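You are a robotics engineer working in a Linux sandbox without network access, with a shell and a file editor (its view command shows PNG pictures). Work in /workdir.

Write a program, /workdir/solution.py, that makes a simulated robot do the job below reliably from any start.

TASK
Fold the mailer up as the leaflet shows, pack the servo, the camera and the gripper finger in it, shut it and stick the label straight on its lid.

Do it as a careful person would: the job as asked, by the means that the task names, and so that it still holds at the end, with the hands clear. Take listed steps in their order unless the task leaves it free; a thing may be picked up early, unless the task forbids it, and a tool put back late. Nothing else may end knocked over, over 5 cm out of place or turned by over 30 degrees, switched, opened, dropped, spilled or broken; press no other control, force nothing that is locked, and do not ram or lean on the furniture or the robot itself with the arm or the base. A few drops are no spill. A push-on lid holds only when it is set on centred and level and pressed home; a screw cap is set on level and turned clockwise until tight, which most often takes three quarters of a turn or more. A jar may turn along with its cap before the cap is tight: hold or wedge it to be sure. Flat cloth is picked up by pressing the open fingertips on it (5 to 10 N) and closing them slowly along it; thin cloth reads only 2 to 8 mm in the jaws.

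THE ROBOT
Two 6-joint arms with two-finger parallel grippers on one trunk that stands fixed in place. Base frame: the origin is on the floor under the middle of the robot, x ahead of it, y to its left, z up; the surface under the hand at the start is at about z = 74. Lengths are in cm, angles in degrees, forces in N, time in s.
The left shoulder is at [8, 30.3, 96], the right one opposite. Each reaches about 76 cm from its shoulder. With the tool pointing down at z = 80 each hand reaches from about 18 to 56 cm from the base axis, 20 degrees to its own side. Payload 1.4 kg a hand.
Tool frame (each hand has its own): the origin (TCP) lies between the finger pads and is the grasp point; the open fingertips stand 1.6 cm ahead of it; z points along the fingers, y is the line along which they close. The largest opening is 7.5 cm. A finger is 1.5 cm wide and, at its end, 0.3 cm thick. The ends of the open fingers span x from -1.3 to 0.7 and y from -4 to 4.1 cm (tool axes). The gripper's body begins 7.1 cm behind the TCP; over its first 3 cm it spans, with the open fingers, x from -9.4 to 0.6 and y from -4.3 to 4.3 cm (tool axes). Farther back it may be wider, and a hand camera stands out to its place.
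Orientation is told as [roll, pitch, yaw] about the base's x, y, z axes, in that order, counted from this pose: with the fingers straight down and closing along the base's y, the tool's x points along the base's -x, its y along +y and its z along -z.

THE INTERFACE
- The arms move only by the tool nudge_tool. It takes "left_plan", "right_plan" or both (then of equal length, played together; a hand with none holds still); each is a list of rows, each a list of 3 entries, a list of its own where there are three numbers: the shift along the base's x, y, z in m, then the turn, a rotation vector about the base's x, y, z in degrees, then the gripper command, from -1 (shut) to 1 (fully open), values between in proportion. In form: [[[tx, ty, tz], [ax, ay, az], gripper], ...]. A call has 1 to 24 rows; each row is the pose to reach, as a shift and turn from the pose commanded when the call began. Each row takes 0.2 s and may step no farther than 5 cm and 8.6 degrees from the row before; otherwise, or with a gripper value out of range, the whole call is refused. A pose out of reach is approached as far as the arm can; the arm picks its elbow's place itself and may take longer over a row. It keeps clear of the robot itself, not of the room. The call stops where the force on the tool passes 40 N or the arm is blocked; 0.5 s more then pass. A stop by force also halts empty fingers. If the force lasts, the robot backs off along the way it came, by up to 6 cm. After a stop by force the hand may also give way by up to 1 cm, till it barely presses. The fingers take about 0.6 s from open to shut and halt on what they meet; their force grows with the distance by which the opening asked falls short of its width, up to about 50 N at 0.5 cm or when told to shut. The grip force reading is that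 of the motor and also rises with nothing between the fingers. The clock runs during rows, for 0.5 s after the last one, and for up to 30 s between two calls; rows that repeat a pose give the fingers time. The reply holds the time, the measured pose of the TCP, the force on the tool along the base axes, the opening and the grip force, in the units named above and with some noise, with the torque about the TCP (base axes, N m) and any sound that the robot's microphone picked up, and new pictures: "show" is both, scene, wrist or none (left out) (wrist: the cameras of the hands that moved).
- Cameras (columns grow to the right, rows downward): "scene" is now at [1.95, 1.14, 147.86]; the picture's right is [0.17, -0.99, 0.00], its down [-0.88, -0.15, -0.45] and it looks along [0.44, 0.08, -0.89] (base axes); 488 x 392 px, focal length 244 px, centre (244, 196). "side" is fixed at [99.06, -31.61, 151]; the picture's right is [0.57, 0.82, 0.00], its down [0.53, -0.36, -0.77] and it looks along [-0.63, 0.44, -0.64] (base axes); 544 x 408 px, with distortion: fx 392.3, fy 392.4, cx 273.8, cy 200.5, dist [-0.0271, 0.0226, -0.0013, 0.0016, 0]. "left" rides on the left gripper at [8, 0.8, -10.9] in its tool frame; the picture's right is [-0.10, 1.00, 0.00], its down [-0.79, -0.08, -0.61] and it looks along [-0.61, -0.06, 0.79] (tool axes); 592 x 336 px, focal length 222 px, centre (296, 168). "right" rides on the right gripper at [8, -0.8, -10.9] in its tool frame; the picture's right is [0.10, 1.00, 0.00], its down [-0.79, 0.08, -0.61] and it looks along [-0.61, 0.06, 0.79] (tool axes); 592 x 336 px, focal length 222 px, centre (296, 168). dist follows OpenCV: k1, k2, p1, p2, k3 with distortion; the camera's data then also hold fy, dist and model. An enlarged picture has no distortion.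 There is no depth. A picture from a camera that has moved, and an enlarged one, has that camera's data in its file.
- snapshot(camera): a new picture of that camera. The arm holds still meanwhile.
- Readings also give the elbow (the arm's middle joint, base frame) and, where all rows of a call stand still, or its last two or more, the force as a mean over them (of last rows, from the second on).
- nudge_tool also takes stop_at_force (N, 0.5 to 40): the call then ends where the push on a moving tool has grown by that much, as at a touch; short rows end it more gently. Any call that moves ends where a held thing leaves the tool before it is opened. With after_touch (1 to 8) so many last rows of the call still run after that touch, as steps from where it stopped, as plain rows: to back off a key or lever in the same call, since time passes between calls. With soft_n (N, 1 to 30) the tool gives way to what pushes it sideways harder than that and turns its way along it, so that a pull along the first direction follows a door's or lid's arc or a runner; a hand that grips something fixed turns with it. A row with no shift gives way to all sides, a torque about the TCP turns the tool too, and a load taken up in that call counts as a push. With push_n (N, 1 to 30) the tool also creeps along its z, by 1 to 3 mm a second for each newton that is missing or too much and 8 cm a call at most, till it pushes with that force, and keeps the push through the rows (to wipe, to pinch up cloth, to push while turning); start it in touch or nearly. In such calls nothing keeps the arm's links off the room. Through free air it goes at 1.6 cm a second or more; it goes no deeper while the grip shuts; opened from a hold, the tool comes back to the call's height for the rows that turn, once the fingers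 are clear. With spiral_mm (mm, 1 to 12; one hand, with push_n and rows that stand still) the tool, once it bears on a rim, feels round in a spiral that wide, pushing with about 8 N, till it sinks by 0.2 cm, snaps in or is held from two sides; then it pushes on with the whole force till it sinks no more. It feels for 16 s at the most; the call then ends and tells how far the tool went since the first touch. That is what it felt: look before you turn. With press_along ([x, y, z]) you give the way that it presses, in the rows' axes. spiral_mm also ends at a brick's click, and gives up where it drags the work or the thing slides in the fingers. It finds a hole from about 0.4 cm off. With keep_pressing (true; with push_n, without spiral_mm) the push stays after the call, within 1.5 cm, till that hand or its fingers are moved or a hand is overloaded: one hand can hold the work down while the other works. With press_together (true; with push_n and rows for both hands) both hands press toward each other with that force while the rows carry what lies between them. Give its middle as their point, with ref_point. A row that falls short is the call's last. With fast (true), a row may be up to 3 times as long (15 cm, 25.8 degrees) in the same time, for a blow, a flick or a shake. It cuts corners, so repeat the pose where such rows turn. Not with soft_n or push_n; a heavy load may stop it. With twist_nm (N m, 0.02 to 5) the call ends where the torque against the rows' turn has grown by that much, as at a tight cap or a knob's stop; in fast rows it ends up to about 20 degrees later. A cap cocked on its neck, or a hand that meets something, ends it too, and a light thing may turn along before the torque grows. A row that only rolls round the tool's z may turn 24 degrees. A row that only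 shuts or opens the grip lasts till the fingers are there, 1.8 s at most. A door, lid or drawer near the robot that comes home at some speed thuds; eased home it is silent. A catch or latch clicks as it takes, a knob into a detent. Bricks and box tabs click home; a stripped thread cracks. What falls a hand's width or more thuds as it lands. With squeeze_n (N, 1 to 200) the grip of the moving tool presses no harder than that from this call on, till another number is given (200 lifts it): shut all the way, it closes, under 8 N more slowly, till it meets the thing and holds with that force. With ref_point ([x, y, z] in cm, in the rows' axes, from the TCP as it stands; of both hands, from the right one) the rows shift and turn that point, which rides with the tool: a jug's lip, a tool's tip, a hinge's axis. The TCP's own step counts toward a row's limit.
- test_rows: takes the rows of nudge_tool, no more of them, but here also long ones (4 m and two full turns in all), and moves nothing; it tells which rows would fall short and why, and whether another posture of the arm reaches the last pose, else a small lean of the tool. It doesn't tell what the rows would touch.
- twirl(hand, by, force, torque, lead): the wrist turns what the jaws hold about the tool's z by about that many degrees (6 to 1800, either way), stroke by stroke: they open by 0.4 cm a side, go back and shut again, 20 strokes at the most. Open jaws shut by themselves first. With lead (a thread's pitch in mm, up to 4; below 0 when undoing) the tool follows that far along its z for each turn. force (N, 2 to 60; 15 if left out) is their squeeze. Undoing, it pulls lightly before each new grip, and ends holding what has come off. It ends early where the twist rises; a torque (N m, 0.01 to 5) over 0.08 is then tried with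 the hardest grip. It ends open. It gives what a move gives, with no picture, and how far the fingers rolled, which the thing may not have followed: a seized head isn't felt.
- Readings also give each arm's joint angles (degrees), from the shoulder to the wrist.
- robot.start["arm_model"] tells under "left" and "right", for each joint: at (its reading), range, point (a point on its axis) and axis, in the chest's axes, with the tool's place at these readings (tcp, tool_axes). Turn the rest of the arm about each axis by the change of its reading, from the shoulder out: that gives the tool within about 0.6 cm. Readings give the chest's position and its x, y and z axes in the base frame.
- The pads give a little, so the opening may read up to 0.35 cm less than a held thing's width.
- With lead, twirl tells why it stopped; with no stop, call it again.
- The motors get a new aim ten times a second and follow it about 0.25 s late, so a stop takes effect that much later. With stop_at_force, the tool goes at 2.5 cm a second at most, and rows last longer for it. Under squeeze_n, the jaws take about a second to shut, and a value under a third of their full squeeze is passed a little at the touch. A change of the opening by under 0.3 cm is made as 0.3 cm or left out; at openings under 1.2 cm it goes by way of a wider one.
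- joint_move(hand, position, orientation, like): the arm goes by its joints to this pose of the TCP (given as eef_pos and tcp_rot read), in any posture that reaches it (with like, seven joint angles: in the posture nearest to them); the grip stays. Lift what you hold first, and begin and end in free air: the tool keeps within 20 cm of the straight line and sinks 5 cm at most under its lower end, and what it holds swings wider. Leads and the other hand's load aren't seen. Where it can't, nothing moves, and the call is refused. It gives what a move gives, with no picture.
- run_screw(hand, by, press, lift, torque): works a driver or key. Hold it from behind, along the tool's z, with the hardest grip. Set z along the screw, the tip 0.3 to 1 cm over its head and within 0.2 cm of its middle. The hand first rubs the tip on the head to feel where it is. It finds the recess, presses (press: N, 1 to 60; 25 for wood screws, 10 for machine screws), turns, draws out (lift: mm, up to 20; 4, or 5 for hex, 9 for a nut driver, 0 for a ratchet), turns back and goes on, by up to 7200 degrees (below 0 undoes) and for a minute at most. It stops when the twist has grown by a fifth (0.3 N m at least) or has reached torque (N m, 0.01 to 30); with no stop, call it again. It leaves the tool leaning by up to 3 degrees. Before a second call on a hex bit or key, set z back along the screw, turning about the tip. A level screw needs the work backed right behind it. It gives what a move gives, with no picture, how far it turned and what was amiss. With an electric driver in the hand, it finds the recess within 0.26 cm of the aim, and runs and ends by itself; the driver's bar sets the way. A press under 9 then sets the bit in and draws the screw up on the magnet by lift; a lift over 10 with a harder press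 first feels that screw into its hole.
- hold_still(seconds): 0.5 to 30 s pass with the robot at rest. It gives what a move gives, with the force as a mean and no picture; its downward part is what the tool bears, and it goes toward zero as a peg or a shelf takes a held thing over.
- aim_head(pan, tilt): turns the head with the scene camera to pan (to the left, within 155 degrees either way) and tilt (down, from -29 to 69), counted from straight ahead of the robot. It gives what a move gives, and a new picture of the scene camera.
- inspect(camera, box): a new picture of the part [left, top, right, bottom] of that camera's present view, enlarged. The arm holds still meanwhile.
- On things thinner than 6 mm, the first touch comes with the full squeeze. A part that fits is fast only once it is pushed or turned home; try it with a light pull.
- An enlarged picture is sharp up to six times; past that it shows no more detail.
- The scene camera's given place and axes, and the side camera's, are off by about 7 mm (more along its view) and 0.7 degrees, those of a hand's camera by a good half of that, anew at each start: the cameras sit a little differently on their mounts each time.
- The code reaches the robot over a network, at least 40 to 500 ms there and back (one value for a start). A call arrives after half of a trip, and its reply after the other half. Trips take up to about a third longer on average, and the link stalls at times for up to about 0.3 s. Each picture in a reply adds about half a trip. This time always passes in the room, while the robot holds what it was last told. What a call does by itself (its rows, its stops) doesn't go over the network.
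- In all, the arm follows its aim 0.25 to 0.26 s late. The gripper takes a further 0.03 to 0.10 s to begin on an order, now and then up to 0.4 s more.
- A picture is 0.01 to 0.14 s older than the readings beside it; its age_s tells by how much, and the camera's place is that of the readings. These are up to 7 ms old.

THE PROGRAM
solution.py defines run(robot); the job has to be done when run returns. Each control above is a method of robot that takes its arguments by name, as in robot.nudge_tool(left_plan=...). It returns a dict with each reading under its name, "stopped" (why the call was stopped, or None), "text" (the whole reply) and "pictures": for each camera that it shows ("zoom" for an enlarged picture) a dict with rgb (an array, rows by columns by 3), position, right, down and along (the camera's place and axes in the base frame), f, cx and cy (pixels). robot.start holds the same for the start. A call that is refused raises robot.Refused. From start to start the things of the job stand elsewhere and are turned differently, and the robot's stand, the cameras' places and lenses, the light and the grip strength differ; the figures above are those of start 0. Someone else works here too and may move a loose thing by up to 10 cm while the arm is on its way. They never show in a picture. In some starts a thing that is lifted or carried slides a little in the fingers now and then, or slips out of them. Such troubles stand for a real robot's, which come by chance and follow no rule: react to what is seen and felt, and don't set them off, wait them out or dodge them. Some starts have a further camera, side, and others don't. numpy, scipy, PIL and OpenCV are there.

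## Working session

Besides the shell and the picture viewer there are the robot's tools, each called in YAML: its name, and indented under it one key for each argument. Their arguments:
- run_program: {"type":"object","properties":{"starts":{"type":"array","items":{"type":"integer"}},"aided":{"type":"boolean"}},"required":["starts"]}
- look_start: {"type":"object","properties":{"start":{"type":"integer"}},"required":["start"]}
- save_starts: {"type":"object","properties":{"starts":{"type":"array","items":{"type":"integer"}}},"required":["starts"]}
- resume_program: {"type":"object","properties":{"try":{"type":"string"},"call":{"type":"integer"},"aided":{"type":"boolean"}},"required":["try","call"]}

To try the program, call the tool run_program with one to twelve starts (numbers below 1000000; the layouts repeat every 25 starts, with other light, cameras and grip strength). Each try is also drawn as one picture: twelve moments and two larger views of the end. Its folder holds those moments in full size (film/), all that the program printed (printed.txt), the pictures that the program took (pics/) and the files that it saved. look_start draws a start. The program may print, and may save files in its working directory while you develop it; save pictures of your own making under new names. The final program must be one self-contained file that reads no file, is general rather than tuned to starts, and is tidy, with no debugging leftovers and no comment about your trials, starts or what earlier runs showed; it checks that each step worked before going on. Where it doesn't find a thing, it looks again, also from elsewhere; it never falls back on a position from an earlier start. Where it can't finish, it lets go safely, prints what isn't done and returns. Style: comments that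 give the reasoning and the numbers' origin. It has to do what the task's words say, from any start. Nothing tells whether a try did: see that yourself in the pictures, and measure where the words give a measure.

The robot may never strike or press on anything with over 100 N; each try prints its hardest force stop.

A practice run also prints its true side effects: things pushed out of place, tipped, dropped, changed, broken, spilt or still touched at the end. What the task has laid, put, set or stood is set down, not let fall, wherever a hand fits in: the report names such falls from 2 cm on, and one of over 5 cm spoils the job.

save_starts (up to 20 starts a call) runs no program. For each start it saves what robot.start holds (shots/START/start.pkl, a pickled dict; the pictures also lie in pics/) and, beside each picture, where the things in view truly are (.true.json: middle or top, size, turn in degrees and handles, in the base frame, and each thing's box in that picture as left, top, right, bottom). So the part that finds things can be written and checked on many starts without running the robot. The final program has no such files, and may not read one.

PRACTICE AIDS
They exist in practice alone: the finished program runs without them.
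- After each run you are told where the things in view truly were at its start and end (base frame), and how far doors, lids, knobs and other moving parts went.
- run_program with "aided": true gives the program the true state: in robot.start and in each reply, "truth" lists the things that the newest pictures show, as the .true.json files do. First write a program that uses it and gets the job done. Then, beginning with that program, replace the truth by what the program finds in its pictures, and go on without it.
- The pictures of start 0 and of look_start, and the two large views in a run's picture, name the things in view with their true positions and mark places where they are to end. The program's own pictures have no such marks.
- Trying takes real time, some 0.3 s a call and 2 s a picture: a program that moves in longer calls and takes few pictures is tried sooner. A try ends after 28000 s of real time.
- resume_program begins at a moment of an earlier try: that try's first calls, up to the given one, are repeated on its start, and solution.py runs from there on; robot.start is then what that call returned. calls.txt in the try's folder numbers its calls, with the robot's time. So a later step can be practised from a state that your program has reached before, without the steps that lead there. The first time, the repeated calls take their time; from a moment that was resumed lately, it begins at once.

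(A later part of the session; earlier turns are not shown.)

```bash
cd /workdir; cat src/p3.py; cut -c1-170 runs/121_start371/calls.txt | grep -v test_rows | head -120
```

```text
# ---------------------------------------------------------------- looking and keeping clear

ROOM = Chart((0, -80), (100, 80), 0.5)
AHEAD = flat(39, 0, -90)     # the mailer's frame when it lies straight before the robot


def hand_points(gap):
    """Points on a hand's fingers, body, camera and wrist, in the tool's frame."""
    points = [(x, s * (gap / 2 + np.interp(z, [-7.1, 1.6], [1.8, 0.3])), z)
              for s in (-1, 1) for z in np.arange(1.6, -7.1, -1)
              for x in np.linspace(np.interp(z, [-4.5, -3.4, 1.6], [-9.4, -5, -0.6]), 0.65, 5)]
    points += itertools.product(np.linspace(-9.4, 0.6, 5), (-4.3, 0, 4.3), (-7.1, -10.1))
    points += itertools.product((6.3, 10.3), (-2.9, 2.9), (-10.5, -14.5))
    points += itertools.product((-7.9, -0.9), (-3.5, 3.5), (-15, -20))
    return np.array(points)


def footprint(frame, outlines, margin=0):
    """The cells of ROOM under outlines that are given in `frame`."""
    image = np.zeros(ROOM.shape, np.uint8)
    for outline in outlines:
        paint(image, ROOM.pixel(apply(frame, raised(outline, 0))))
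    return grown(image, round(margin / ROOM.cell)) > 0


class Bench:
    """The robot at its table: where things are, and where a hand may go."""

    def __init__(self, robot):
        self.arms = Arms(robot)
        self.mount = {camera: np.eye(4) for camera in HANDS + ('scene',)}
        self.overview = None             # the scene camera's last whole picture
        self.M, self.folds = None, {}    # the mailer's frame and how far its creases are bent
        self.spares = {}                 # the frames of the spares
        self.label = None                # the label's frame on its feeder
        self.edge = None                 # x of the table's front edge
        self.fixtures = np.zeros(ROOM.shape)

    def at(self, *arguments, **more):
        return aim(self.M, *arguments, **more)

    def go(self, **paths):
        return self.arms.go(**paths)

    def both(self, make, waypoints, **how):
        waypoints = list(waypoints)
        return self.go(**{h: [make(h, *w) for w in waypoints] for h in HANDS}, **how)

    def park(self, *hands, gap=0):
        """Out of the scene camera's sight of the table."""
        self.go(**{h: aim(AHEAD, [SIDE[h] * 38, -14, 26], lean(h, 0, 8, 10), gap) for h in hands or HANDS},
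                step=4.5, swing=8)

    def view(self, camera, picture):
        view = View(picture)
        view.T = view.given @ self.mount[camera]
        if camera in HANDS:
            view.T = self.arms.correction(camera) @ view.T
        return view

    def snap(self, camera):
        return self.view(camera, self.arms.call('snapshot', camera=camera)['pictures'][camera])

    def turn_head(self, pan, tilt):
        self.overview = self.view('scene', self.arms.call('aim_head', pan=pan, tilt=tilt)['pictures']['scene'])

    def zoom(self, points, margin):
        """An enlarged picture of the scene camera with `margin` cm around these points."""
        view, points = self.overview, np.atleast_2d(points)
        pixels = view.project(points, view.given @ self.mount['scene'])
        size = np.array(view.red.shape[::-1])
        spare = margin * view.f / norm(points.mean(0) - view.T[:3, 3])
        low, high = pixels.min(0) - spare, pixels.max(0) + spare
        span = size * np.clip(((high - low) / size).max(), 1 / 6, 1)
        corner = np.clip((low + high - span) / 2, 0, size - span)
        box_in_view = np.r_[corner, corner + span].astype(int).tolist()
        return self.view('scene', self.arms.call('inspect', camera='scene', box=box_in_view)['pictures']['zoom'])

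    def mailer_view(self):
        return self.zoom(carried(folded(self.M, self.folds), EDGE_PANEL, EDGE_POINT), 7)

    def look(self, loose=None):
        """Measures the mailer's place and the creases in `loose` (name: lowest, highest angle).

        Tells whether the mailer lies elsewhere than was thought.
        """
        loose = loose or {}
        view = self.mailer_view()
        seeds = [self.M]
        for reach in (13, 30):
            score, rough = spot_mailer(view, self.M, self.folds, range(-32, 33, 4), reach)
            if score > 0.5 and max(np.divide(apart(rough, self.M), (1.2, 5))) > 1:
                seeds.append(rough)
            fits = [fit_mailer(view, M, likeliest_folds(view, M, self.folds, loose), loose) for M in seeds]
            M, folds, count = max(fits, key=lambda fit: fit[2])
            if count >= 30:
                moved = max(np.divide(apart(M, self.M), (0.7, 3))) > 1
                self.M, self.folds = M, folds
                return moved
            view = self.snap('scene')
        raise Failed('the mailer is not where it was')

    def approach(self, make, loose=None, **how):
        """Goes to the hovering aims that `make` gives, and follows if the mailer was moved meanwhile."""
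        for _ in range(3):
            self.go(**make(), **how)
            if not self.look(loose):
                return

    def find_blank(self):
        """Looks for the flat blank, turning the head if it is not in plain sight."""
        for pan, tilt in ((0, 62), (-20, 58), (20, 58)):
            self.turn_head(pan, tilt)
            score, self.M = spot_mailer(self.overview, flat(45, 0, 0), {}, range(0, 360, 4), 35)
            if score > 1:
                view = self.mailer_view()
                self.M, _, count = fit_mailer(view, self.M, {}, reaches=(16, 8, 4, 2.5))
                if count >= 40:
                    return view
        raise Failed('the mailer is not to be seen')

    def calibrate(self, station=None, touches=()):
        """Learns where hands and cameras truly are from pictures of the flat blank, taken around `station`."""
        # Five poses near those of the work that differ in every joint: u, v, z, out, near, roll.
        poses = ((20, -6, 16, 0, 0, 25), (18, 0, 13, 14, 0, 90), (23, 6, 19, -8, 15, 105),
                 (15, -3, 14, 25, 28, 35), (23, 0, 20, -8, 0, 60))
        self.park(gap=7.5)
        self.find_blank()
        if station is None:
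            # The hands keep to the blank's side of the table, but clear of the leaflet and the feeder.
            station = flat(39, np.clip(self.M[1, 3], -4, 4), -90)
        shots = []
        for u, v, z, *attitude in poses:
            reply = self.go(**{h: aim(station, [SIDE[h] * u, v, z], lean(h, *attitude), 7.5) for h in HANDS},
                            step=4.5, swing=8, hold=1, options=dict(show='wrist'))
            shots += [(h, self.arms.angles(h), self.arms.read(h), self.arms.gap(h), View(reply['pictures'][h]))
                      for h in HANDS]
        before = self.M
        self.park()
        scene = self.find_blank()
        if max(np.divide(apart(before, self.M), (0.4, 1.5))) > 1:
            raise Failed('the mailer was moved while the cameras measured it')
        chains, mount, M, counts = fit_robot(self.arms.model, scene, shots, touches, self.M)
        if min(sum(counts[1::2]), sum(counts[2::2])) < 150:
            raise Failed('the hands\' cameras do not agree on the mailer\'s outline')
        self.arms.chain, self.mount, self.M = chains, mount, flat(*place(M))
        self.overview.T = self.overview.given @ mount['scene']
        for h in HANDS:
            self.arms.aim[h] = Aim(self.arms.true(h), 0)

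    def find_spare(self, name, around=None):
        """Looks for a spare with the scene camera, then with the left hand's from several places."""
        areas = [(around - 14, around + 14)] if around is not None else []
        areas += [(vec(16, y - 32), vec(68, y + 32)) for y in (31, -10)]
        found = []
        for low, high in areas:
            corners = raised(box(low[0], high[0], low[1], high[1]), TABLE)
            found.append(spot_spare(self.zoom(corners, 0), name, low, high))
            if found[-1][0] > SURE:
                break
        guess = place(max(found, key=lambda f: f[0])[1])
        # Up to x = 44 the hand stays clear of the leaflet.
        for x, y in ((np.clip(guess[0] - 3, 22, 44), guess[1]), (34, 42), (34, 15), (30, -5)):
            if max(score for score, _ in found) > SURE:
                break
            above = aim(flat(x, y, -90), [0, 0, 16], lean('left'), 7.5)
            if self.fits('left', [above], self.heights(2, ())):
                self.go(left=above, step=4.5, swing=8, hold=1)
                found.append(spot_spare(self.snap('left'), name, (14, y - 25), (68, y + 25)))
                self.park('left')
        score, frame = max(found, key=lambda f: f[0])
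        if score < LIKELY:
            raise Failed(f'the {name} is not to be seen')
        self.spares[name] = frame

    def find_label(self):
        """Looks for the label on its feeder, and then again with the head turned toward it."""
        for pan in (0, -15, -30):
            if pan:
                self.park('right')
                self.turn_head(pan, 62)
            score, frame = spot_label(self.snap('scene'), (15, -70), (80, 20))
            frame, share = fit_label(self.zoom(frame[:3, 3], 10), frame, 0.003)
            if pan:
                self.turn_head(0, 62)
            if score > 1.3 and share > 0.5:
                self.label = frame
                return
        raise Failed('the label is not to be seen')

    def survey(self):
        """Finds the spares, the label, the table's front edge and all that stands fixed on it."""
        view = self.overview
        colour = view.from_above(ROOM)
        table = cv2.morphologyEx(colour['table'].astype(np.uint8), cv2.MORPH_OPEN, np.ones((5, 5)))
        self.edge = np.percentile([row.argmax() for row in table if row.any()], 30) * ROOM.cell
        other = ~colour['table'] & ~footprint(self.M, OUTLINES, 1.5)
        self.find_label()
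        for name in SPARES:
            self.find_spare(name)
            other &= ~footprint(self.spares[name], [disc(0, 0, 6.5)])
        feeder = np.vstack([apply(self.label, raised(FEEDER, z)) for z in (0, TABLE - LABEL_LEVEL)])
        for points in [feeder] + [apply(self.arms.true(h), hand_points(0)) for h in HANDS]:
            hidden = view.on_level(view.project(points), TABLE)[:, :2].astype(np.float32)
            other &= ~footprint(np.eye(4), [cv2.convexHull(hidden)[:, 0]], 2.5)
        self.raise_fixtures(cv2.morphologyEx(other.astype(np.uint8), cv2.MORPH_OPEN, np.ones((7, 7))))

    def raise_fixtures(self, solid):
        """Takes all that is not table to rise from its near edge as the leaflet does, by 1.35 in 1."""
        for i in range(1, ROOM.shape[1]):
            self.fixtures[:, i] = solid[:, i] * (self.fixtures[:, i - 1] + 1.35 * ROOM.cell)
        self.fixtures[:, :int((self.edge + 2) / ROOM.cell)] = 0
        self.fixtures[:, :int(PLATE / ROOM.cell)] = PLATE

    def heights(self, margin, spares=SPARES, mailer=True, slack=0):
        """How high things stand over each cell of ROOM: each widened by `margin`, the fixtures lowered by `slack`."""
        heights = np.maximum(self.fixtures - slack, (LABEL_LEVEL - TABLE) * footprint(self.label, [FEEDER, LABEL]))
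        for name in spares:
            heights = np.maximum(heights, SPARE_HEIGHT * footprint(self.spares[name], SPARES[name]['outline']))
        for T, outline in zip(folded(self.M, self.folds), OUTLINES) if mailer else ():
            top = apply(T, raised(outline, 0))[:, 2].max() - TABLE
            if top > 1:
                heights = np.maximum(heights, top * footprint(T, [outline]))
        return grown(heights, round(margin / ROOM.cell))

    def from_shoulder(self, hand, point):
        return point[:2] - self.arms.chain[hand].point[0, :2]

    def reaches(self, hand, goal):
        """Whether the arm gets there from its usual posture with 6 degrees left in each joint."""
        chain = self.arms.chain[hand]
        start = aim(AHEAD, [SIDE[hand] * 22, 0, 10], lean(hand, 0, 10), 0).T
        q = chain.at
        for share in (0, 0.35, 0.7, 1):
            q, reached = chain.solve(between(start, goal.T, share), q, 25 if share == 1 else 5)
        return reached and np.abs(q[:, None] - chain.range).min() > 6

    def fits(self, hand, goals, heights):
        """Whether the hand is clear of all things at these aims, and reaches them."""
        for goal in goals:
            points = apply(goal.T, hand_points(goal.gap))
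            under = ROOM.at(heights, points)
            if (points[:, 2] - TABLE < np.where(under > 0, under + 0.3, -0.3)).any():
                return False
        return all(self.reaches(hand, goal) for goal in goals)
1 2.2 s nudge_tool
2 3.5 s aim_head
3 5.0 s inspect
4 7.4 s nudge_tool
5 10.4 s nudge_tool
6 12.6 s nudge_tool
7 16.0 s nudge_tool
8 18.6 s nudge_tool
9 21.2 s nudge_tool
10 22.4 s aim_head
11 24.1 s inspect
12 30.5 s snapshot
13 31.3 s inspect
14 31.7 s inspect
15 33.1 s inspect
16 34.5 s inspect
17 36.7 s aim_head
18 38.3 s inspect
19 43.7 s nudge_tool
20 43.9 s snapshot
21 46.1 s nudge_tool
22 46.3 s snapshot
23 49.0 s nudge_tool
24 52.3 s nudge_tool
25 53.6 s nudge_tool
26 56.7 s nudge_tool
27 57.6 s nudge_tool
28 59.3 s nudge_tool
29 60.8 s nudge_tool
30 61.9 s nudge_tool
31 63.0 s nudge_tool
32 67.4 s nudge_tool
33 67.6 s snapshot
34 69.9 s nudge_tool
35 70.0 s snapshot
36 72.8 s nudge_tool
37 74.7 s nudge_tool
38 76.0 s nudge_tool
40 78.7 s nudge_tool
42 79.7 s nudge_tool
44 81.6 s nudge_tool
46 83.3 s nudge_tool
48 84.6 s nudge_tool
49 85.7 s nudge_tool
50 90.0 s nudge_tool
51 90.1 s inspect
52 92.2 s nudge_tool
53 96.0 s nudge_tool
54 97.7 s nudge_tool
55 97.9 s inspect
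56 101.1 s nudge_tool
57 101.3 s inspect
58 103.5 s nudge_tool
60 107.4 s nudge_tool
61 109.1 s nudge_tool
62 109.3 s inspect
64 112.6 s nudge_tool
65 112.8 s inspect
66 114.9 s nudge_tool
67 118.7 s nudge_tool
68 120.4 s nudge_tool
69 120.6 s inspect
70 123.8 s nudge_tool
71 124.0 s snapshot
72 125.9 s nudge_tool
73 128.6 s nudge_tool
74 128.8 s inspect
75 132.0 s nudge_tool
76 133.3 s nudge_tool
77 134.4 s nudge_tool
78 135.5 s nudge_tool
79 137.6 s nudge_tool
80 138.8 s aim_head
81 140.5 s inspect
82 143.5 s nudge_tool
83 143.7 s snapshot
84 145.9 s nudge_tool
85 146.1 s snapshot
86 148.6 s nudge_tool
87 150.5 s nudge_tool
88 151.9 s nudge_tool
89 153.0 s nudge_tool
90 153.8 s nudge_tool
91 155.6 s nudge_tool
92 157.1 s nudge_tool
93 158.2 s nudge_tool
94 159.3 s nudge_tool
95 161.7 s nudge_tool
96 163.0 s nudge_tool
97 164.1 s nudge_tool
98 165.2 s nudge_tool
99 167.0 s nudge_tool
100 168.2 s aim_head
101 169.7 s inspect
102 172.7 s nudge_tool
103 174.0 s nudge_tool
104 174.9 s nudge_tool
```

```bash
cd /workdir; cat src/p1.py; ls runs/121_start372/pics | tr '\n' ' '
```

```text
# ---------------------------------------------------------------- arms

TIP = vec(0, 0, 1.6)    # between the fingertips, in the tool's frame
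TCP = vec(0, 0, 0)
BULK = np.array([(-4.4, 0, -20), (8, 0, -12)])    # the wrist and the camera
PLATE = 15.5    # the robot's own base reaches this far ahead, and this high over the table
# The joints are springs with friction: their stiffness (N m/rad) and how far they trail
# a command (degrees), from how the readings follow the commands.
STIFFNESS = vec(80, 80, 80, 10, 10, 10)
TRAIL = vec(0.21, 0.65, 0.42, 0.3, 0.38, 0.36)
JOINTS = [0, 1, 3, 4, 5, 6]    # the third reading belongs to no joint
# Each joint keeps this far from its ends, and the elbow from being stretched straight.
RESERVE = np.array([(4, -4), (4, -4), (20, -4), (4, -4), (4, -4), (4, -4)])
MOST_LAG = 7.6    # the robot takes an arm for blocked when a large joint lags by 10 degrees


class Chain:
    """One arm's kinematics, from robot.start['arm_model']."""

    def __init__(self, model, chest):
        self.at = np.array(model['at'])[JOINTS]
        self.range = np.array(model['range'])[JOINTS]
        self.point = np.array(model['point'])[JOINTS] + chest
        self.axis = np.array([unit(model['axis'][i]) for i in JOINTS])
        u, _, vt = np.linalg.svd(np.array(model['tool_axes']).T)
        self.tool = pose(np.array(model['tcp']) + chest, u @ vt)

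    def bent(self, offset, base):
        """The same arm with `offset` added to its joints' readings and its foot moved by `base`."""
        chain = copy.copy(self)
        chain.at, chain.tool = self.at - offset, base @ self.tool
        chain.point, chain.axis = apply(base, self.point), self.axis @ base[:3, :3].T
        return chain

    def links(self, q):
        """The tool's pose, and a point on each joint's axis with its direction."""
        T = np.eye(4)
        points, axes = np.empty((6, 3)), np.empty((6, 3))
        for i in range(6):
            points[i], axes[i] = apply(T, self.point[i]), T[:3, :3] @ self.axis[i]
            R = from_rotvec(self.axis[i] * (q[i] - self.at[i]))
            T = T @ pose(self.point[i] - R @ self.point[i], R)
        return T @ self.tool, points, axes

    def forward(self, q):
        return self.links(q)[0]

    def solve(self, T, q, rounds=40, tip=TCP, lever=15):
        """Damped least squares from q on, with a turn counted as the shift that it gives at `lever`.

        Also tells whether T is reached, to 1 mm.
        """
        low, high = (self.range + RESERVE).T
        q = np.clip(q, low, high)
        for _ in range(rounds):
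            now, points, axes = self.links(q)
            swing = cv2.Rodrigues(T[:3, :3] @ now[:3, :3].T)[0].ravel()
            error = np.r_[apply(T, tip) - apply(now, tip), lever * swing]
            J = np.c_[np.cross(axes, apply(now, tip) - points), lever * axes].T
            for _ in range(3):
                step = np.degrees(np.linalg.solve(J.T @ J + 0.5 * np.eye(6), J.T @ error))
                stuck = (q <= low) & (step < 0) | (q >= high) & (step > 0)
                if not stuck.any():
                    break
                J[:, stuck] = 0
            q = np.clip(q + step * 25 / max(25, np.abs(step).max()), low, high)
            if np.abs(step).max() < 0.02:
                break
        return q, norm(error) < 0.1

    def nearest(self, T, q, tip):
        """Joint angles for T; at the end of its reach the tool leans about `tip` as little as it must."""
        q, reached = self.solve(T, q, tip=tip)
        if not reached:
            q = self.solve(T, q, tip=tip, lever=1.5)[0]
            off, angle = apart(self.forward(q) @ pose(tip), T @ pose(tip))
            if off > 0.3 or angle > 22:
                raise Failed('a pose is out of reach')
        return q


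class Aim:
    """Where a tool is truly to be, its opening, and the push that it is to give at `tip`."""

    def __init__(self, T, gap, push=(0, 0, 0), tip=TIP):
        self.T, self.gap, self.push, self.tip = T, gap, np.array(push, float), tip

    def but(self, shift=(0, 0, 0), back=0, gap=None, push=None):
        """The same aim, shifted in the base frame or drawn back along the fingers."""
        return Aim(pose(shift - back * self.T[:3, 2]) @ self.T, self.gap if gap is None else gap,
                   self.push if push is None else push, self.tip)


def aim(frame, point, R, gap, push=(0, 0, 0), tip=TIP):
    """The aim that puts the tool's point `tip` at `point`, all given in `frame`."""
    return Aim(frame @ pose(np.array(point, float) - R @ tip, R), gap, frame[:3, :3] @ push, tip)


class Arms:
    """Turns true poses and pushes into rows for nudge_tool."""

    def __init__(self, robot):
        self.robot, self.reply = robot, robot.start
        chest = np.array(robot.start['chest position'])
        self.model = {h: Chain(robot.start['arm_model'][h], chest) for h in HANDS}
        self.chain = dict(self.model)                   # the arms as they truly are
        self.trail = {h: np.zeros(6) for h in HANDS}    # -1 to 1: the way each joint last went
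        self.bias = {h: np.zeros(3) for h in HANDS}
        self.sent = {h: self.read(h) for h in HANDS}    # the poses last commanded
        self.aim = {h: Aim(self.true(h), self.gap(h)) for h in HANDS}
        self.heard = ''

    def call(self, name, **arguments):
        reply = getattr(self.robot, name)(**arguments)
        if 'left_eef_pos' in reply:
            self.reply = reply
        self.heard += ''.join(t for t in reply['text'].split('\n') if t.startswith('heard'))
        return reply

    def gap(self, hand):
        return self.reply[hand + '_finger_gap']

    def force(self, hand):
        return np.array(self.reply[hand + '_ft_force'])

    def angles(self, hand):
        return np.array(self.reply[hand + '_joint angles'])[JOINTS]

    def read(self, hand):
        R = Rotation.from_euler('xyz', self.reply[hand + '_tcp_rot'], degrees=True).as_matrix()
        return pose(self.reply[hand + '_eef_pos'], R @ np.diag([-1, 1, -1]))

    def correction(self, hand):
        """Takes a pose that rides on the hand from where it is read to where it truly is."""
        q = self.angles(hand)
        return self.chain[hand].forward(q) @ inv(self.model[hand].forward(q))

    def true(self, hand):
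        return self.correction(hand) @ self.read(hand)

    def miss(self, hand):
        """By how much the working point of the tool is off its aim."""
        wanted = self.aim[hand]
        return apply(self.true(hand), wanted.tip) - apply(wanted.T, wanted.tip)

    def restart(self, *hands):
        """A stop leaves the command up to 1.5 cm from where the hand is read; joint_move sets it there."""
        for hand in hands:
            self.sent[hand] = self.read(hand)
            with suppress(self.robot.Refused):
                self.call('joint_move', hand=hand, position=list(self.reply[hand + '_eef_pos']),
                          orientation=list(self.reply[hand + '_tcp_rot']),
                          like=list(self.reply[hand + '_joint angles']))
            self.aim[hand] = Aim(self.true(hand), self.aim[hand].gap)

    def command(self, hand, wanted, q0, trail):
        """The pose to ask for: ahead of the aim by what the push and the friction take."""
        chain = self.chain[hand]
        q = chain.nearest(pose(self.bias[hand]) @ wanted.T, q0, wanted.tip)
        now, points, axes = chain.links(q)
        torque = np.cross(axes, apply(now, wanted.tip) - points) @ wanted.push / 100
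        lag = np.degrees(torque / STIFFNESS)
        lag *= MOST_LAG / max(MOST_LAG, *np.abs(lag[:3]))
        trail = np.clip(trail + (q - q0) / 0.25, -1, 1)
        return self.model[hand].forward(np.clip(q + lag + TRAIL * trail, *(chain.range + RESERVE / 2).T)), q, trail

    def plan(self, paths, step, swing, ramp):
        """Rows (command, aim, trail) by hand; the hands pass their waypoints together."""
        last, trail = dict(self.aim), dict(self.trail)
        q = {h: self.chain[h].solve(last[h].T, self.angles(h), tip=last[h].tip, lever=1.5)[0] for h in paths}
        rows = {h: [] for h in paths}
        for i in range(max(map(len, paths.values()))):
            goals = {h: path[min(i, len(path) - 1)] for h, path in paths.items()}
            count = 1
            for h, goal in goals.items():
                way = max(np.divide(apart(goal.T, last[h].T), (step, swing)))
                load = norm(goal.push - last[h].push) / ramp
                count = max(count, int(np.ceil(max(load, way + load * (0.3 if way > 1 else 1)) - 1e-6)))
            for h, goal in goals.items():
                for share in np.arange(1, count + 1) / count:
                    mid = Aim(between(last[h].T, goal.T, share), goal.gap,
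                              last[h].push + share * (goal.push - last[h].push), goal.tip)
                    asked, q[h], trail[h] = self.command(h, mid, q[h], trail[h])
                    rows[h].append((asked, mid, trail[h]))
                last[h] = goal
        return rows

    def shorten(self, rows):
        """Halves the rows that pass nudge_tool's limits of 5 cm and 8.6 degrees."""
        i = 0
        while i < len(next(iter(rows.values()))):
            before = {h: r[i - 1][0] if i else self.sent[h] for h, r in rows.items()}
            if any(max(np.divide(apart(r[i][0], before[h]), (4.8, 8.4))) > 1 for h, r in rows.items()):
                for h, r in rows.items():
                    r.insert(i, (between(before[h], r[i][0], 0.5),) + r[i][1:])
            else:
                i += 1

    def row(self, hand, asked, gap):
        sent = self.sent[hand]
        return [((asked[:3, 3] - sent[:3, 3]) / 100).tolist(),
                rotvec(asked[:3, :3] @ sent[:3, :3].T).tolist(), float(np.clip(gap / 3.75 - 1, -1, 1))]

    def next_call(self, rows):
        """nudge_tool's plans for the first 24 rows."""
        self.shorten(rows)
        return {h + '_plan': [self.row(h, asked, mid.gap) for asked, mid, _ in r[:24]] for h, r in rows.items()}

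    def keep_clear(self, rows):
        """Leans the tools about their tips till the robot finds them clear of each other and of its body.

        It judges that by its readings, which may put the wrists 2 cm nearer than they are;
        each 1.5 degrees take a wrist half a centimetre away.
        """
        poses = {h: [row[0] for row in rows[h][:24]] if h in rows else [self.sent[h]] for h in HANDS}
        bulk = {h: np.vstack([apply(T, BULK) for T in poses[h]]) for h in HANDS}
        off_base = min(norm(np.maximum(0, (x - PLATE, z - TABLE - PLATE))) for h in rows for x, _, z in bulk[h])
        for _ in range(4) if off_base < 8 or cdist(*bulk.values()).min() < 21 else ():
            verdict = self.call('test_rows', **self.next_call(rows))['text']
            if 'would meet' not in verdict:
                return
            for h, r in rows.items():
                if 'other arm' in verdict or f'{h} hand' in verdict:
                    away = vec(0, -SIDE[h], 0) if 'other arm' in verdict else vec(1, 0, 1)
                    r[:24] = [(about(apply(asked, mid.tip), np.cross(away, asked[:3, 2]), 1.5) @ asked, mid, trail)
                              for asked, mid, trail in r[:24]]

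    def go(self, step=3.0, swing=7.0, ramp=2.0, hold=0, trim=0, carrying=False, options=None, **paths):
        """Moves the hands through their aims.

        step, swing and ramp bound the shift, the turn and the change of push from row to row;
        `hold` more rows stand still at the end; `trim` is the share of the present miss
        that is made up for on top of the last call's share.
        """
        paths = {h: p if isinstance(p, list) else [p] for h, p in paths.items()}
        for h in paths:
            self.bias[h] = np.clip(self.bias[h] - trim * self.miss(h), -1.5, 1.5) if trim else np.zeros(3)
        rows = self.plan(paths, step, swing, ramp)
        rows = {h: r + [r[-1]] * hold for h, r in rows.items()}
        for _ in range(40):
            self.keep_clear(rows)
            reply = self.call('nudge_tool', **self.next_call(rows), **(options or {}))
            stop = reply['stopped'] or ('out of reach' if 'out of reach' in reply['text'] else '')
            if 'held thing left' in stop and not carrying:
                # Card that slides from between the fingers ends a call too: go on from that row.
                rows = {h: r[int(stop.split('row ')[1].split()[0]) - 1:] for h, r in rows.items()}
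                count = len(next(iter(rows.values())))
                for h in HANDS:
                    rows.setdefault(h, [(self.sent[h], self.aim[h], self.trail[h])] * count)
                self.restart(*HANDS)
                continue
            if stop:
                self.restart(*(rows if 'out of reach' in stop else HANDS))
                raise (Dropped if 'held thing left' in stop else Stopped)(f'a move ended early: {stop}')
            for h, r in rows.items():
                self.sent[h], self.aim[h], self.trail[h] = r[:24][-1]
            for h in rows:
                # So far from its command a hand bears 12 N or more, unless the robot has backed it off.
                if apart(self.sent[h], self.read(h))[0] > 7 and norm(self.force(h)) < 6:
                    self.restart(h)
                    raise Stopped(f'the {h} hand was overloaded')
            rows = {h: r[24:] for h, r in rows.items()}
            if not any(rows.values()):
                return reply
        raise Failed('a move was stopped again and again')

    def by_joints(self, hand, goal, like=None):
        """Waypoints that turn all joints evenly, which passes the wrist's straight pose well."""
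        chain = self.chain[hand]
        q0 = chain.solve(self.aim[hand].T, self.angles(hand))[0]
        q1 = chain.nearest(goal.T, q0 if like is None else like, goal.tip)
        count = int(np.abs(q1 - q0).max() / 6) + 1
        return [Aim(chain.forward(q0 + (q1 - q0) * i / count), goal.gap, tip=goal.tip)
                for i in range(1, count)] + [goal]

000_left.json 000_left.png 000_right.json 000_right.png 000_scene.json 000_scene.png 000_side.json 000_side.png 002_scene.json 002_scene.png 003_zoom.json 003_zoom.png 004_left.json 004_left.png 004_right.json 004_right.png 005_left.json 005_left.png 005_right.json 005_right.png 007_left.json 007_left.png 007_right.json 007_right.png 008_left.json 008_left.png 008_right.json 008_right.png 010_left.json 010_left.png 010_right.json 010_right.png 013_scene.json 013_scene.png 014_zoom.json 014_zoom.png 015_scene.json 015_scene.png 016_zoom.json 016_zoom.png 017_zoom.json 017_zoom.png 018_zoom.json 018_zoom.png 019_zoom.json 019_zoom.png 020_scene.json 020_scene.png 021_zoom.json 021_zoom.png 024_left.json 024_left.png 026_left.json 026_left.png 041_left.json 041_left.png 043_left.json 043_left.png 047_zoom.json 047_zoom.png 050_left.json 050_left.png 052_left.json 052_left.png 067_zoom.json 067_zoom.png 073_zoom.json 073_zoom.png 075_zoom.json 075_zoom.png 081_zoom.json 081_zoom.png 085_zoom.json 085_zoom.png 091_zoom.json 091_zoom.png 093_zoom.json 093_zoom.png 099_zoom.json 099_zoom.png 101_zoom.json 101_zoom.png 116_scene.json 116_scene.png 117_zoom.json 117_zoom.png 118_left.json 118_left.png 118_right.json 118_right.png 119_left.json 119_left.png 119_right.json 119_right.png 120_left.json 120_left.png 120_right.json 120_right.png 122_left.json 122_left.png 122_right.json 122_right.png 123_left.json 123_left.png 123_right.json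 123_right.png 125_scene.json 125_scene.png 126_zoom.json 126_zoom.png 127_scene.json 127_scene.png 128_zoom.json 128_zoom.png 130_zoom.json 130_zoom.png 139_zoom.json 139_zoom.png 151_zoom.json 151_zoom.png 161_zoom.json 161_zoom.png 169_zoom.json 169_zoom.png 
```

```bash
cd /workdir; cat > /tmp/m2.py <<'E'
import sys,cv2,numpy as np,glob
run=sys.argv[1]; names=sys.argv[2].split(','); cols=int(sys.argv[3]) if len(sys.argv)>3 else 3
ims=[]
for n in names:
    f=sorted(glob.glob(f'/workdir/runs/{run}/pics/{int(n):03d}_*.png'))[0]
    im=cv2.imread(f); im=cv2.resize(im,(520,int(520*392/488)))
    cv2.putText(im,n,(5,20),0,0.7,(0,255,255),2); ims.append(im)
while len(ims)%cols: ims.append(np.zeros_like(ims[0]))
cv2.imwrite('/tmp/m2.png',np.vstack([np.hstack(ims[i:i+cols]) for i in range(0,len(ims),cols)]))
E
python3 /tmp/m2.py 121_start372 128,130,139,151,161,169; cp /tmp/m2.png /tmp/m372.png; ls runs/121_start371/pics | grep png | tr '\n' ' '; sed -n 125,175p runs/121_start372/calls.txt | tr '\n' ';'; python3 /tmp/m2.py 121_start371 14,18,51,55,62,69,71,74,81
```

```text
000_left.png 000_right.png 000_scene.png 000_side.png 002_scene.png 003_zoom.png 004_left.png 004_right.png 005_left.png 005_right.png 007_left.png 007_right.png 008_left.png 008_right.png 010_left.png 010_right.png 013_scene.png 014_zoom.png 015_scene.png 016_zoom.png 017_zoom.png 018_zoom.png 019_zoom.png 020_scene.png 021_zoom.png 024_left.png 026_left.png 041_left.png 043_left.png 063_zoom.png 068_zoom.png 071_zoom.png 077_zoom.png 080_zoom.png 085_zoom.png 088_left.png 091_zoom.png 098_scene.png 099_zoom.png 101_left.png 103_left.png 121_scene.png 122_zoom.png 125 229.1 s inspect;126 231.6 s nudge_tool;127 232.9 s nudge_tool;128 234.0 s nudge_tool;129 235.1 s nudge_tool;130 236.2 s nudge_tool;131 237.3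 s nudge_tool;132 239.2 s nudge_tool;133 242.3 s nudge_tool;134 242.5 s inspect;135 246.3 s nudge_tool;136 248.2 s nudge_tool;137 252.4 s nudge_tool;138 254.5 s nudge_tool;139 256.5 s nudge_tool;140 258.8 s nudge_tool;141 259.0 s inspect;142 262.7 s nudge_tool;143 263.6 s joint_move;144 264.5 s joint_move;145 265.8 s nudge_tool;146 267.0 s nudge_tool;147 268.1 s nudge_tool;148 269.4 s nudge_tool;149 270.6 s nudge_tool;150 271.7 s nudge_tool;151 274.8 s nudge_tool;152 275.1 s test_rows;153 275.3 s test_rows;154 275.4 s test_rows;155 275.6 s test_rows;156 280.3 s nudge_tool;157 281.3 s joint_move;158 282.2 s joint_move;159 283.5 s nudge_tool;160 284.7 s nudge_tool;161 285.9 s nudge_tool;162 287.0 s nudge_tool;163 288.1 s nudge_tool;164 289.1 s nudge_tool;165 292.3 s nudge_tool;166 292.6 s test_rows;167 292.8 s test_rows;168 293.0 s test_rows;169 293.2 s test_rows;170 298.2 s nudge_tool;171 299.1 s joint_move;172 300.1 s joint_move;173 301.4 s nudge_tool;174 302.6 s nudge_tool;175 303.8 s nudge_tool;Traceback (most recent call last):
  File "/tmp/m2.py", line 5, in <module>
    f=sorted(glob.glob(f'/workdir/runs/{run}/pics/{int(n):03d}_*.png'))[0]
      ~~~~~~~~~~~~~~~~~~~~~~~~~~~~~~~~~~~~~~~~~~~~~~~~~~~~~~~~~~~~~~~~~^^^
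IndexError: list index out of range
```

View /tmp/m372.png

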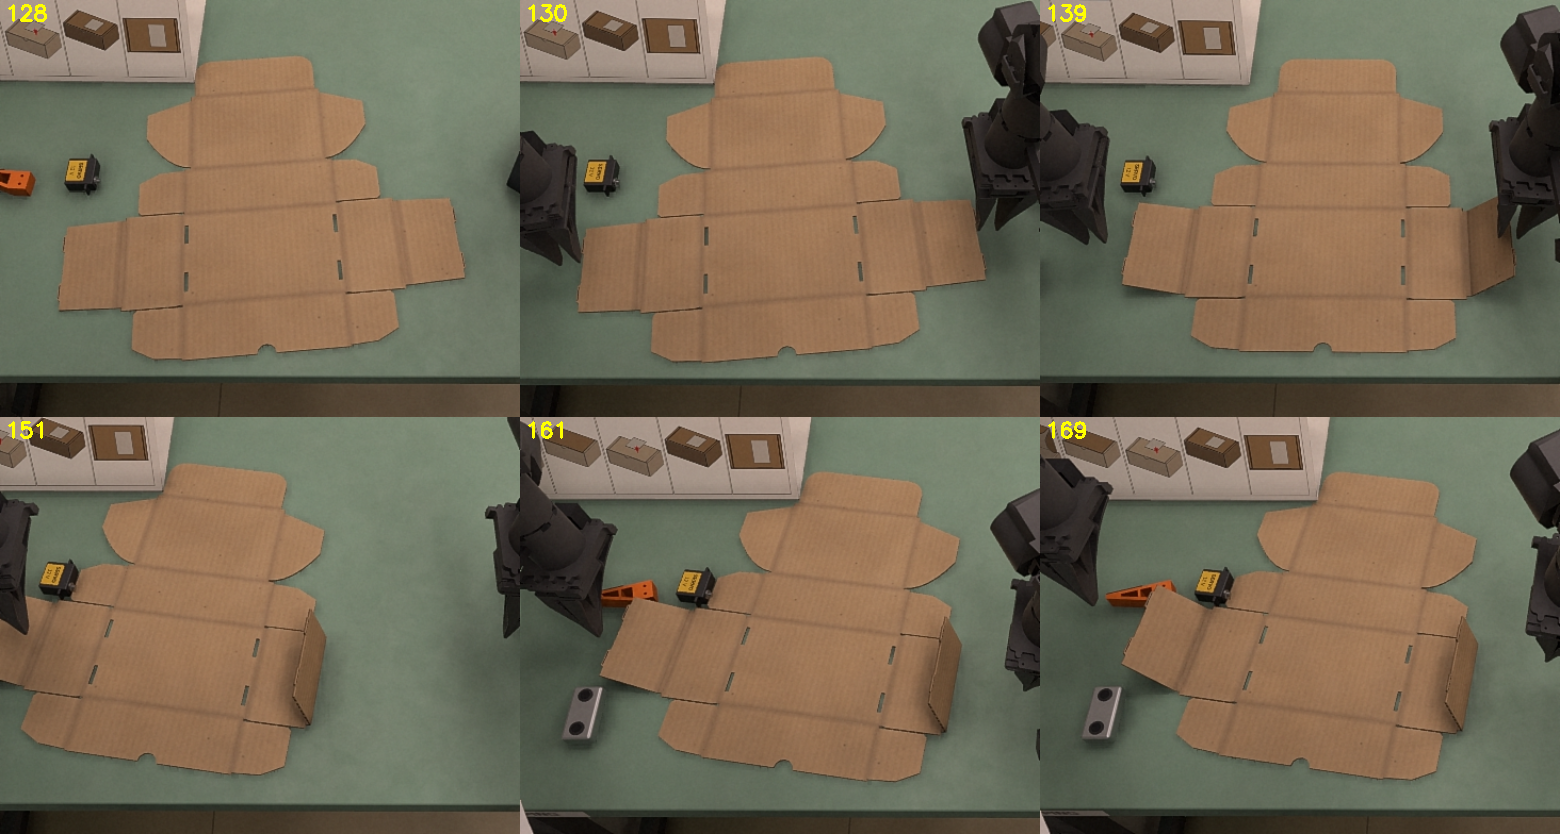

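View /tmp/m2.png

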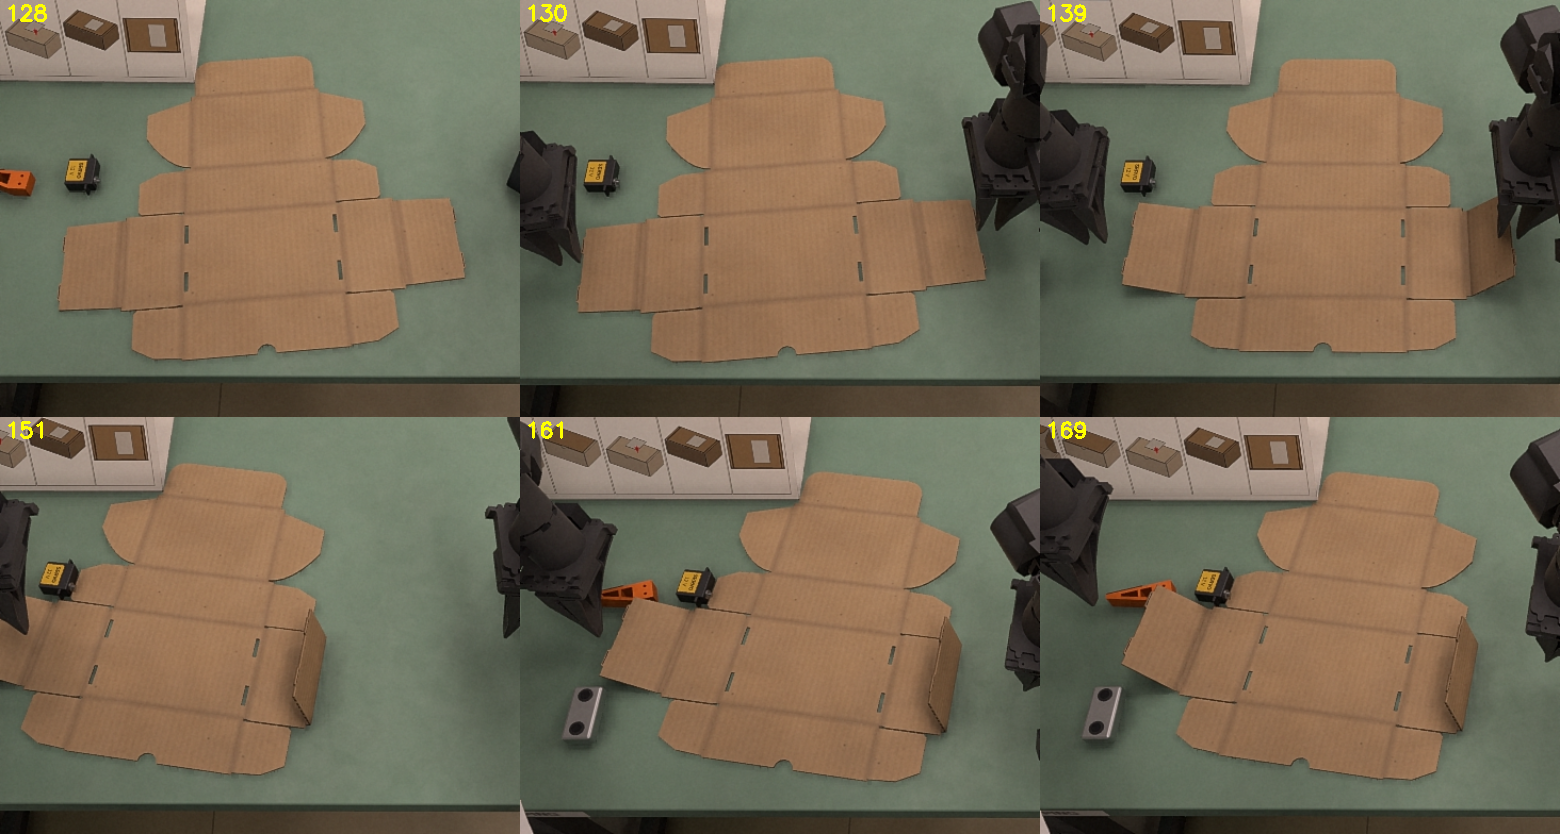

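```bash
cd /workdir; sed -n 95,126p runs/121_start372/calls.txt | tr '\n' ';'; cat src/harness.py; python3 /tmp/m2.py 121_start371 14,21,24,26,63,71,80,85,88,91,99,101 4
```

```text
95 161.1 s inspect;96 164.5 s nudge_tool;97 167.4 s nudge_tool;98 169.6 s nudge_tool;99 173.2 s nudge_tool;100 175.7 s nudge_tool;101 178.3 s nudge_tool;102 179.7 s aim_head;103 181.3 s inspect;104 188.8 s aim_head;105 190.2 s inspect;106 193.4 s nudge_tool;107 193.6 s inspect;108 195.3 s nudge_tool;109 196.9 s nudge_tool;110 199.8 s nudge_tool;111 202.2 s nudge_tool;112 203.6 s nudge_tool;113 206.9 s nudge_tool;114 209.5 s nudge_tool;115 209.7 s inspect;116 213.7 s nudge_tool;117 214.6 s joint_move;118 215.4 s joint_move;119 216.4 s nudge_tool;120 218.4 s nudge_tool;121 222.5 s nudge_tool;122 224.7 s nudge_tool;123 226.6 s nudge_tool;124 228.9 s nudge_tool;125 229.1 s inspect;126 231.6 s nudge_tool;

# ======== development harness
import pickle,glob,os,time,traceback,sys
np.set_printoptions(legacy='1.25',suppress=True,precision=1,linewidth=250)
LOG=open('log.txt','w',buffering=1)
def log(*a): LOG.write(' '.join(map(str,a))+'\n')
SHORT={'mailer front wall':'F','mailer back wall':'B','mailer lid':'lid','mailer tuck flap':'flap'}
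MINE={'front':'F','back':'B','lid':'lid','flap':'flap'}
for sd in HANDS:
    for a,m,b_ in (('front ear','front ear','fe'),('back ear','back ear','be'),('outer wall','wall','o'),('wall top','rim','t'),('inner wall','inner','i'),('lid wing','wing','w')):
        SHORT[f'mailer {sd} {a}']=MINE[f'{sd} {m}']=sd[0].upper()+b_
class Proxy:
    def __init__(s,robot,n=0): s.robot=robot; s.start=robot.start; s.Refused=robot.Refused; s.n=n; s.truth={}; s.shown={}; s.t=0; s.pics=[]; s.text=''
    def __getattr__(s,name):
        def f(**k):
            r=getattr(s.robot,name)(**k); s.n+=1; s.t=r.get('t',s.t)
            for t in r.get('truth') or []: s.truth[t['name']]=t
            s.text=s.text*(name=='joint_move')+' '.join(l[:110] for l in r['text'].split('\n') if l and not l.startswith(('t:','left_','right_','chest','head','left joints allow','right joints allow','truth','taken','stops so')) and 'times; it has' not in l and 'Enlarged' not in l)
            for c,p in (r.get('pictures') or {}).items(): s.pics.append((s.n,c,p))
            return r
        return f
    def news(s):
        o=''
        for k,t in s.truth.items():
            if k in SHORT:
                if abs(t['now']-s.shown.get(k,0))>2.5: s.shown[k]=t['now']; o+=f" {SHORT[k]}={t['now']:.0f}"
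            elif k in ('mailer','label',*SPARES):
                v=vec(*t['centre'],t['yaw']/4,t['tilt']/4)
                if np.abs(v-s.shown.get(k,0)).max()>0.35: s.shown[k]=v; o+=f" {k[:3].upper()}({v[0]:.1f},{v[1]:.1f},{v[2]-74:.1f},{t['yaw']:.0f}"+(f",t{t['tilt']})" if t['tilt'] else ')')
        return o
def caller():
    return ''
    names=[f.name for f in traceback.extract_stack() if f.name not in ('go','both','against','<lambda>','caller','look','approach','pinch','carry','dev_run','run','<module>','attempt','take_','step')]
    return names[-1][:14] if names else ''
def _go(self,**k):
    P=self.arms.robot
    try: return Bench.go(self,**k)
    finally:
        o=''; F=self.M if self.M is not None else AHEAD
        for h in HANDS:
            if h in k:
                R=F[:3,:3].T; f=lambda v,p:','.join(f'{x:.{p}f}' for x in v)
                o+=f" {h[0]}[{f(apply(inv(F)@self.arms.true(h),self.arms.aim[h].tip),1)}] e[{f(R@self.arms.miss(h),1)}] F[{f(R@self.arms.force(h),0)}] g{self.arms.gap(h):.2f}"
                a=R@rotvec(self.arms.true(h)[:3,:3]@self.arms.aim[h].T[:3,:3].T)
                if norm(a)>3 and norm(self.arms.aim[h].push)>4: o+=f" a[{f(a,0)}]"
        log(P.n,caller(),o.replace('-0.0','0').replace('0.0','0').replace('-0,','0,').replace('-0]','0]'),P.news(),P.text)
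Job.go=_go
def _look(self,loose=None):
    P=self.arms.robot; moved=Bench.look(self,loose); t=P.truth.get('mailer')
    err=place(self.M)-[*t['centre'][:2],t['yaw']] if t else np.zeros(3); err[2]=wrap(err[2])
    log(P.n,'LOOK',place(self.M),'err',err,'n',self.dbg,'moved' if moved else '',{MINE[k]:round(self.folds.get(k,0)) for k in loose or ()} or '')
    return moved
_fit=fit_mailer
def fit_mailer(*a,**k):
    r=_fit(*a,**k); Job.dbg=r[2]; return r
Job.look=_look
def print(*a):
    log('PRINT',*a); sys.stdout.write(' '.join(map(str,a))+'\n')
for _n in ('roll_inner_wall','seat_inner_wall'):
    def _w(self,hand,_n=_n): log('---',_n,hand); return getattr(Folder,_n)(self,hand)
    setattr(Job,_n,_w)
_lal=Job.look_at_lid
def lal(self):
    r=_lal(self); log('   LID',self.folds['lid'],self.folds['flap'],r); return r
Job.look_at_lid=lal
_spot=spot_spare
def spot_spare(view,name,low,high):
    s,F=_spot(view,name,low,high); t=PROXY.truth.get(name)
    err=place(F)-[*t['centre'][:2],t['yaw']] if t else np.zeros(3); err[2]=wrap(err[2])
    log(PROXY.n,'SPOT',name,f'{s:.2f}',place(F),'err',err); return s,F
_fl=fit_label
def fit_label(view,frame,rise):
    F,s=_fl(view,frame,rise); t=PROXY.truth.get('label')
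    log(PROXY.n,'LABEL',f'{s:.2f}',place(F),f'{F[2,3]:.2f}',(t['centre'],t['yaw']) if t else ''); return F,s
_fr=fit_robot
def fit_robot(models,scene,shots,touches,M):
    r=_fr(models,scene,shots,touches,M); log('TOUCH',vec(*[(r[0][h].forward(q)@inv(models[h].forward(q))@T@pose(TIP))[2,3]-74.28 for h,q,T in touches])); t=PROXY.truth.get('mailer')
    log('CAL',place(r[2]),(t['centre'],t['yaw']) if t else '',r[3],{h:models[h].at-r[0][h].at for h in HANDS}); return r
def dev_run(robot,resume=None,until=None,tries=1,shots=()):
    """resume: (run folder, step number)"""
    global PROXY
    first=(0,0); states={}; key=lambda k:k if isinstance(k,tuple) else (k,0)
    if isinstance(resume,list):
        def off(c):
            st=pickle.load(open(f'/workdir/runs/{c[0]}/states.pkl','rb')); r=pickle.loads(st[key(c[1])][1])['arms']['reply']
            return sum(np.abs(np.subtract(r[k],robot.start[k])).sum() for k in ('left_joint angles','right_joint angles','t'))
        resume=min(resume,key=off); log('RESUME',resume,off(resume))
        if len(resume)>3: until=resume[3]
    if resume:
        states=pickle.load(open(f'/workdir/runs/{resume[0]}/states.pkl','rb')); states={key(k):v for k,v in states.items()}; first=key(resume[1]); n,blob=states[first]; states={k:v for k,v in states.items() if k<=first}
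        PROXY=Proxy(robot,n); job=Job.__new__(Job); d=pickle.loads(blob); arms=Arms.__new__(Arms); arms.__dict__=d.pop('arms'); job.__dict__=d; job.arms=arms; arms.robot=PROXY
        if 'left_eef_pos' in robot.start: arms.reply=robot.start
        def rebuild(cls,dd): o=cls.__new__(cls); o.__dict__=dd; return o
        arms.model={h:rebuild(Chain,c) for h,c in arms.model.items()}; arms.chain={h:rebuild(Chain,c) for h,c in arms.chain.items()}; arms.aim={h:rebuild(Aim,c) for h,c in arms.aim.items()}
        job.overview=job.overview and rebuild(View,job.overview); job.hold={h:rebuild(Aim,c) for h,c in job.hold.items()}
    else: PROXY=Proxy(robot); job=Job(PROXY)
    job.dbg=0
    def keep(i):
        d=dict(job.__dict__); a=dict(job.arms.__dict__); a.pop('robot'); a['reply']={k:v for k,v in a['reply'].items() if k!='pictures'}
        for k in ('model','chain','aim'): a[k]={h:v.__dict__ for h,v in a[k].items()}
        d['arms']=a; d['overview']=job.overview and job.overview.__dict__; d.pop('dbg',0); d['hold']={h:v.__dict__ for h,v in job.hold.items()}
        states[i]=(PROXY.n,pickle.dumps(d)); pickle.dump(states,open('states.pkl','wb'))
    del job.dbg
    if resume and len(resume)>2 and resume[2]:
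        log('=== special',time.strftime('%H:%M:%S'))
        try: globals()[resume[2]](job)
        except Exception as e: log(traceback.format_exc()[-700:])
        log('=== end',time.strftime('%H:%M:%S')); return
    try:
        for i,(what,moves) in enumerate(job.steps()):
            if i<first[0]: continue
            if i==until: keep((i,0)); break
            for k in range(tries):
                try:
                    for j,move in enumerate(moves):
                        if k==0 and (i,j)<first: continue
                        if (i,j) not in states or k==0: keep((i,j))
                        log(f'=== {i},{j} {what} call {PROXY.n} t {PROXY.t:.0f}',time.strftime('%H:%M:%S'))
                        move()
                    break
                except (Failed,robot.Refused) as e:
                    log('FAILED',repr(e)); 
                    if k==tries-1: raise
                    job.back_off()
        log(f'=== end call {PROXY.n} t {PROXY.t:.0f}',time.strftime('%H:%M:%S'))
    except Exception as e:
        log(traceback.format_exc()[-700:] if not isinstance(e,Failed) else ''); print('STOP',repr(e))
    log('STATE',' '.join(f"{SHORT[k]}={t['now']:.0f}" for k,t in PROXY.truth.items() if k in SHORT))
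def shot(job,cam='side',margin=13,at=(0,0,4),name=''):
    P=job.arms.robot; pic=P.robot.snapshot(camera=cam)['pictures'][cam]; P.n+=1
    if cam in ('side','scene'):
        v=View(pic); c=v.project(apply(job.M,at)); h,w=pic['rgb'].shape[:2]; r=margin*v.f/norm(apply(job.M,at)-v.T[:3,3])
        b=[c[0]-r,c[1]-r*h/w,c[0]+r,c[1]+r*h/w]; pic=P.inspect(camera=cam,box=[int(max(x,0)) for x in b])['pictures']['zoom']
    cv2.imwrite(f'z{P.n:03d}_{cam}{name}.png',(255*(pic['rgb'][:,:,::-1]/255.)**0.65).astype(np.uint8))
```

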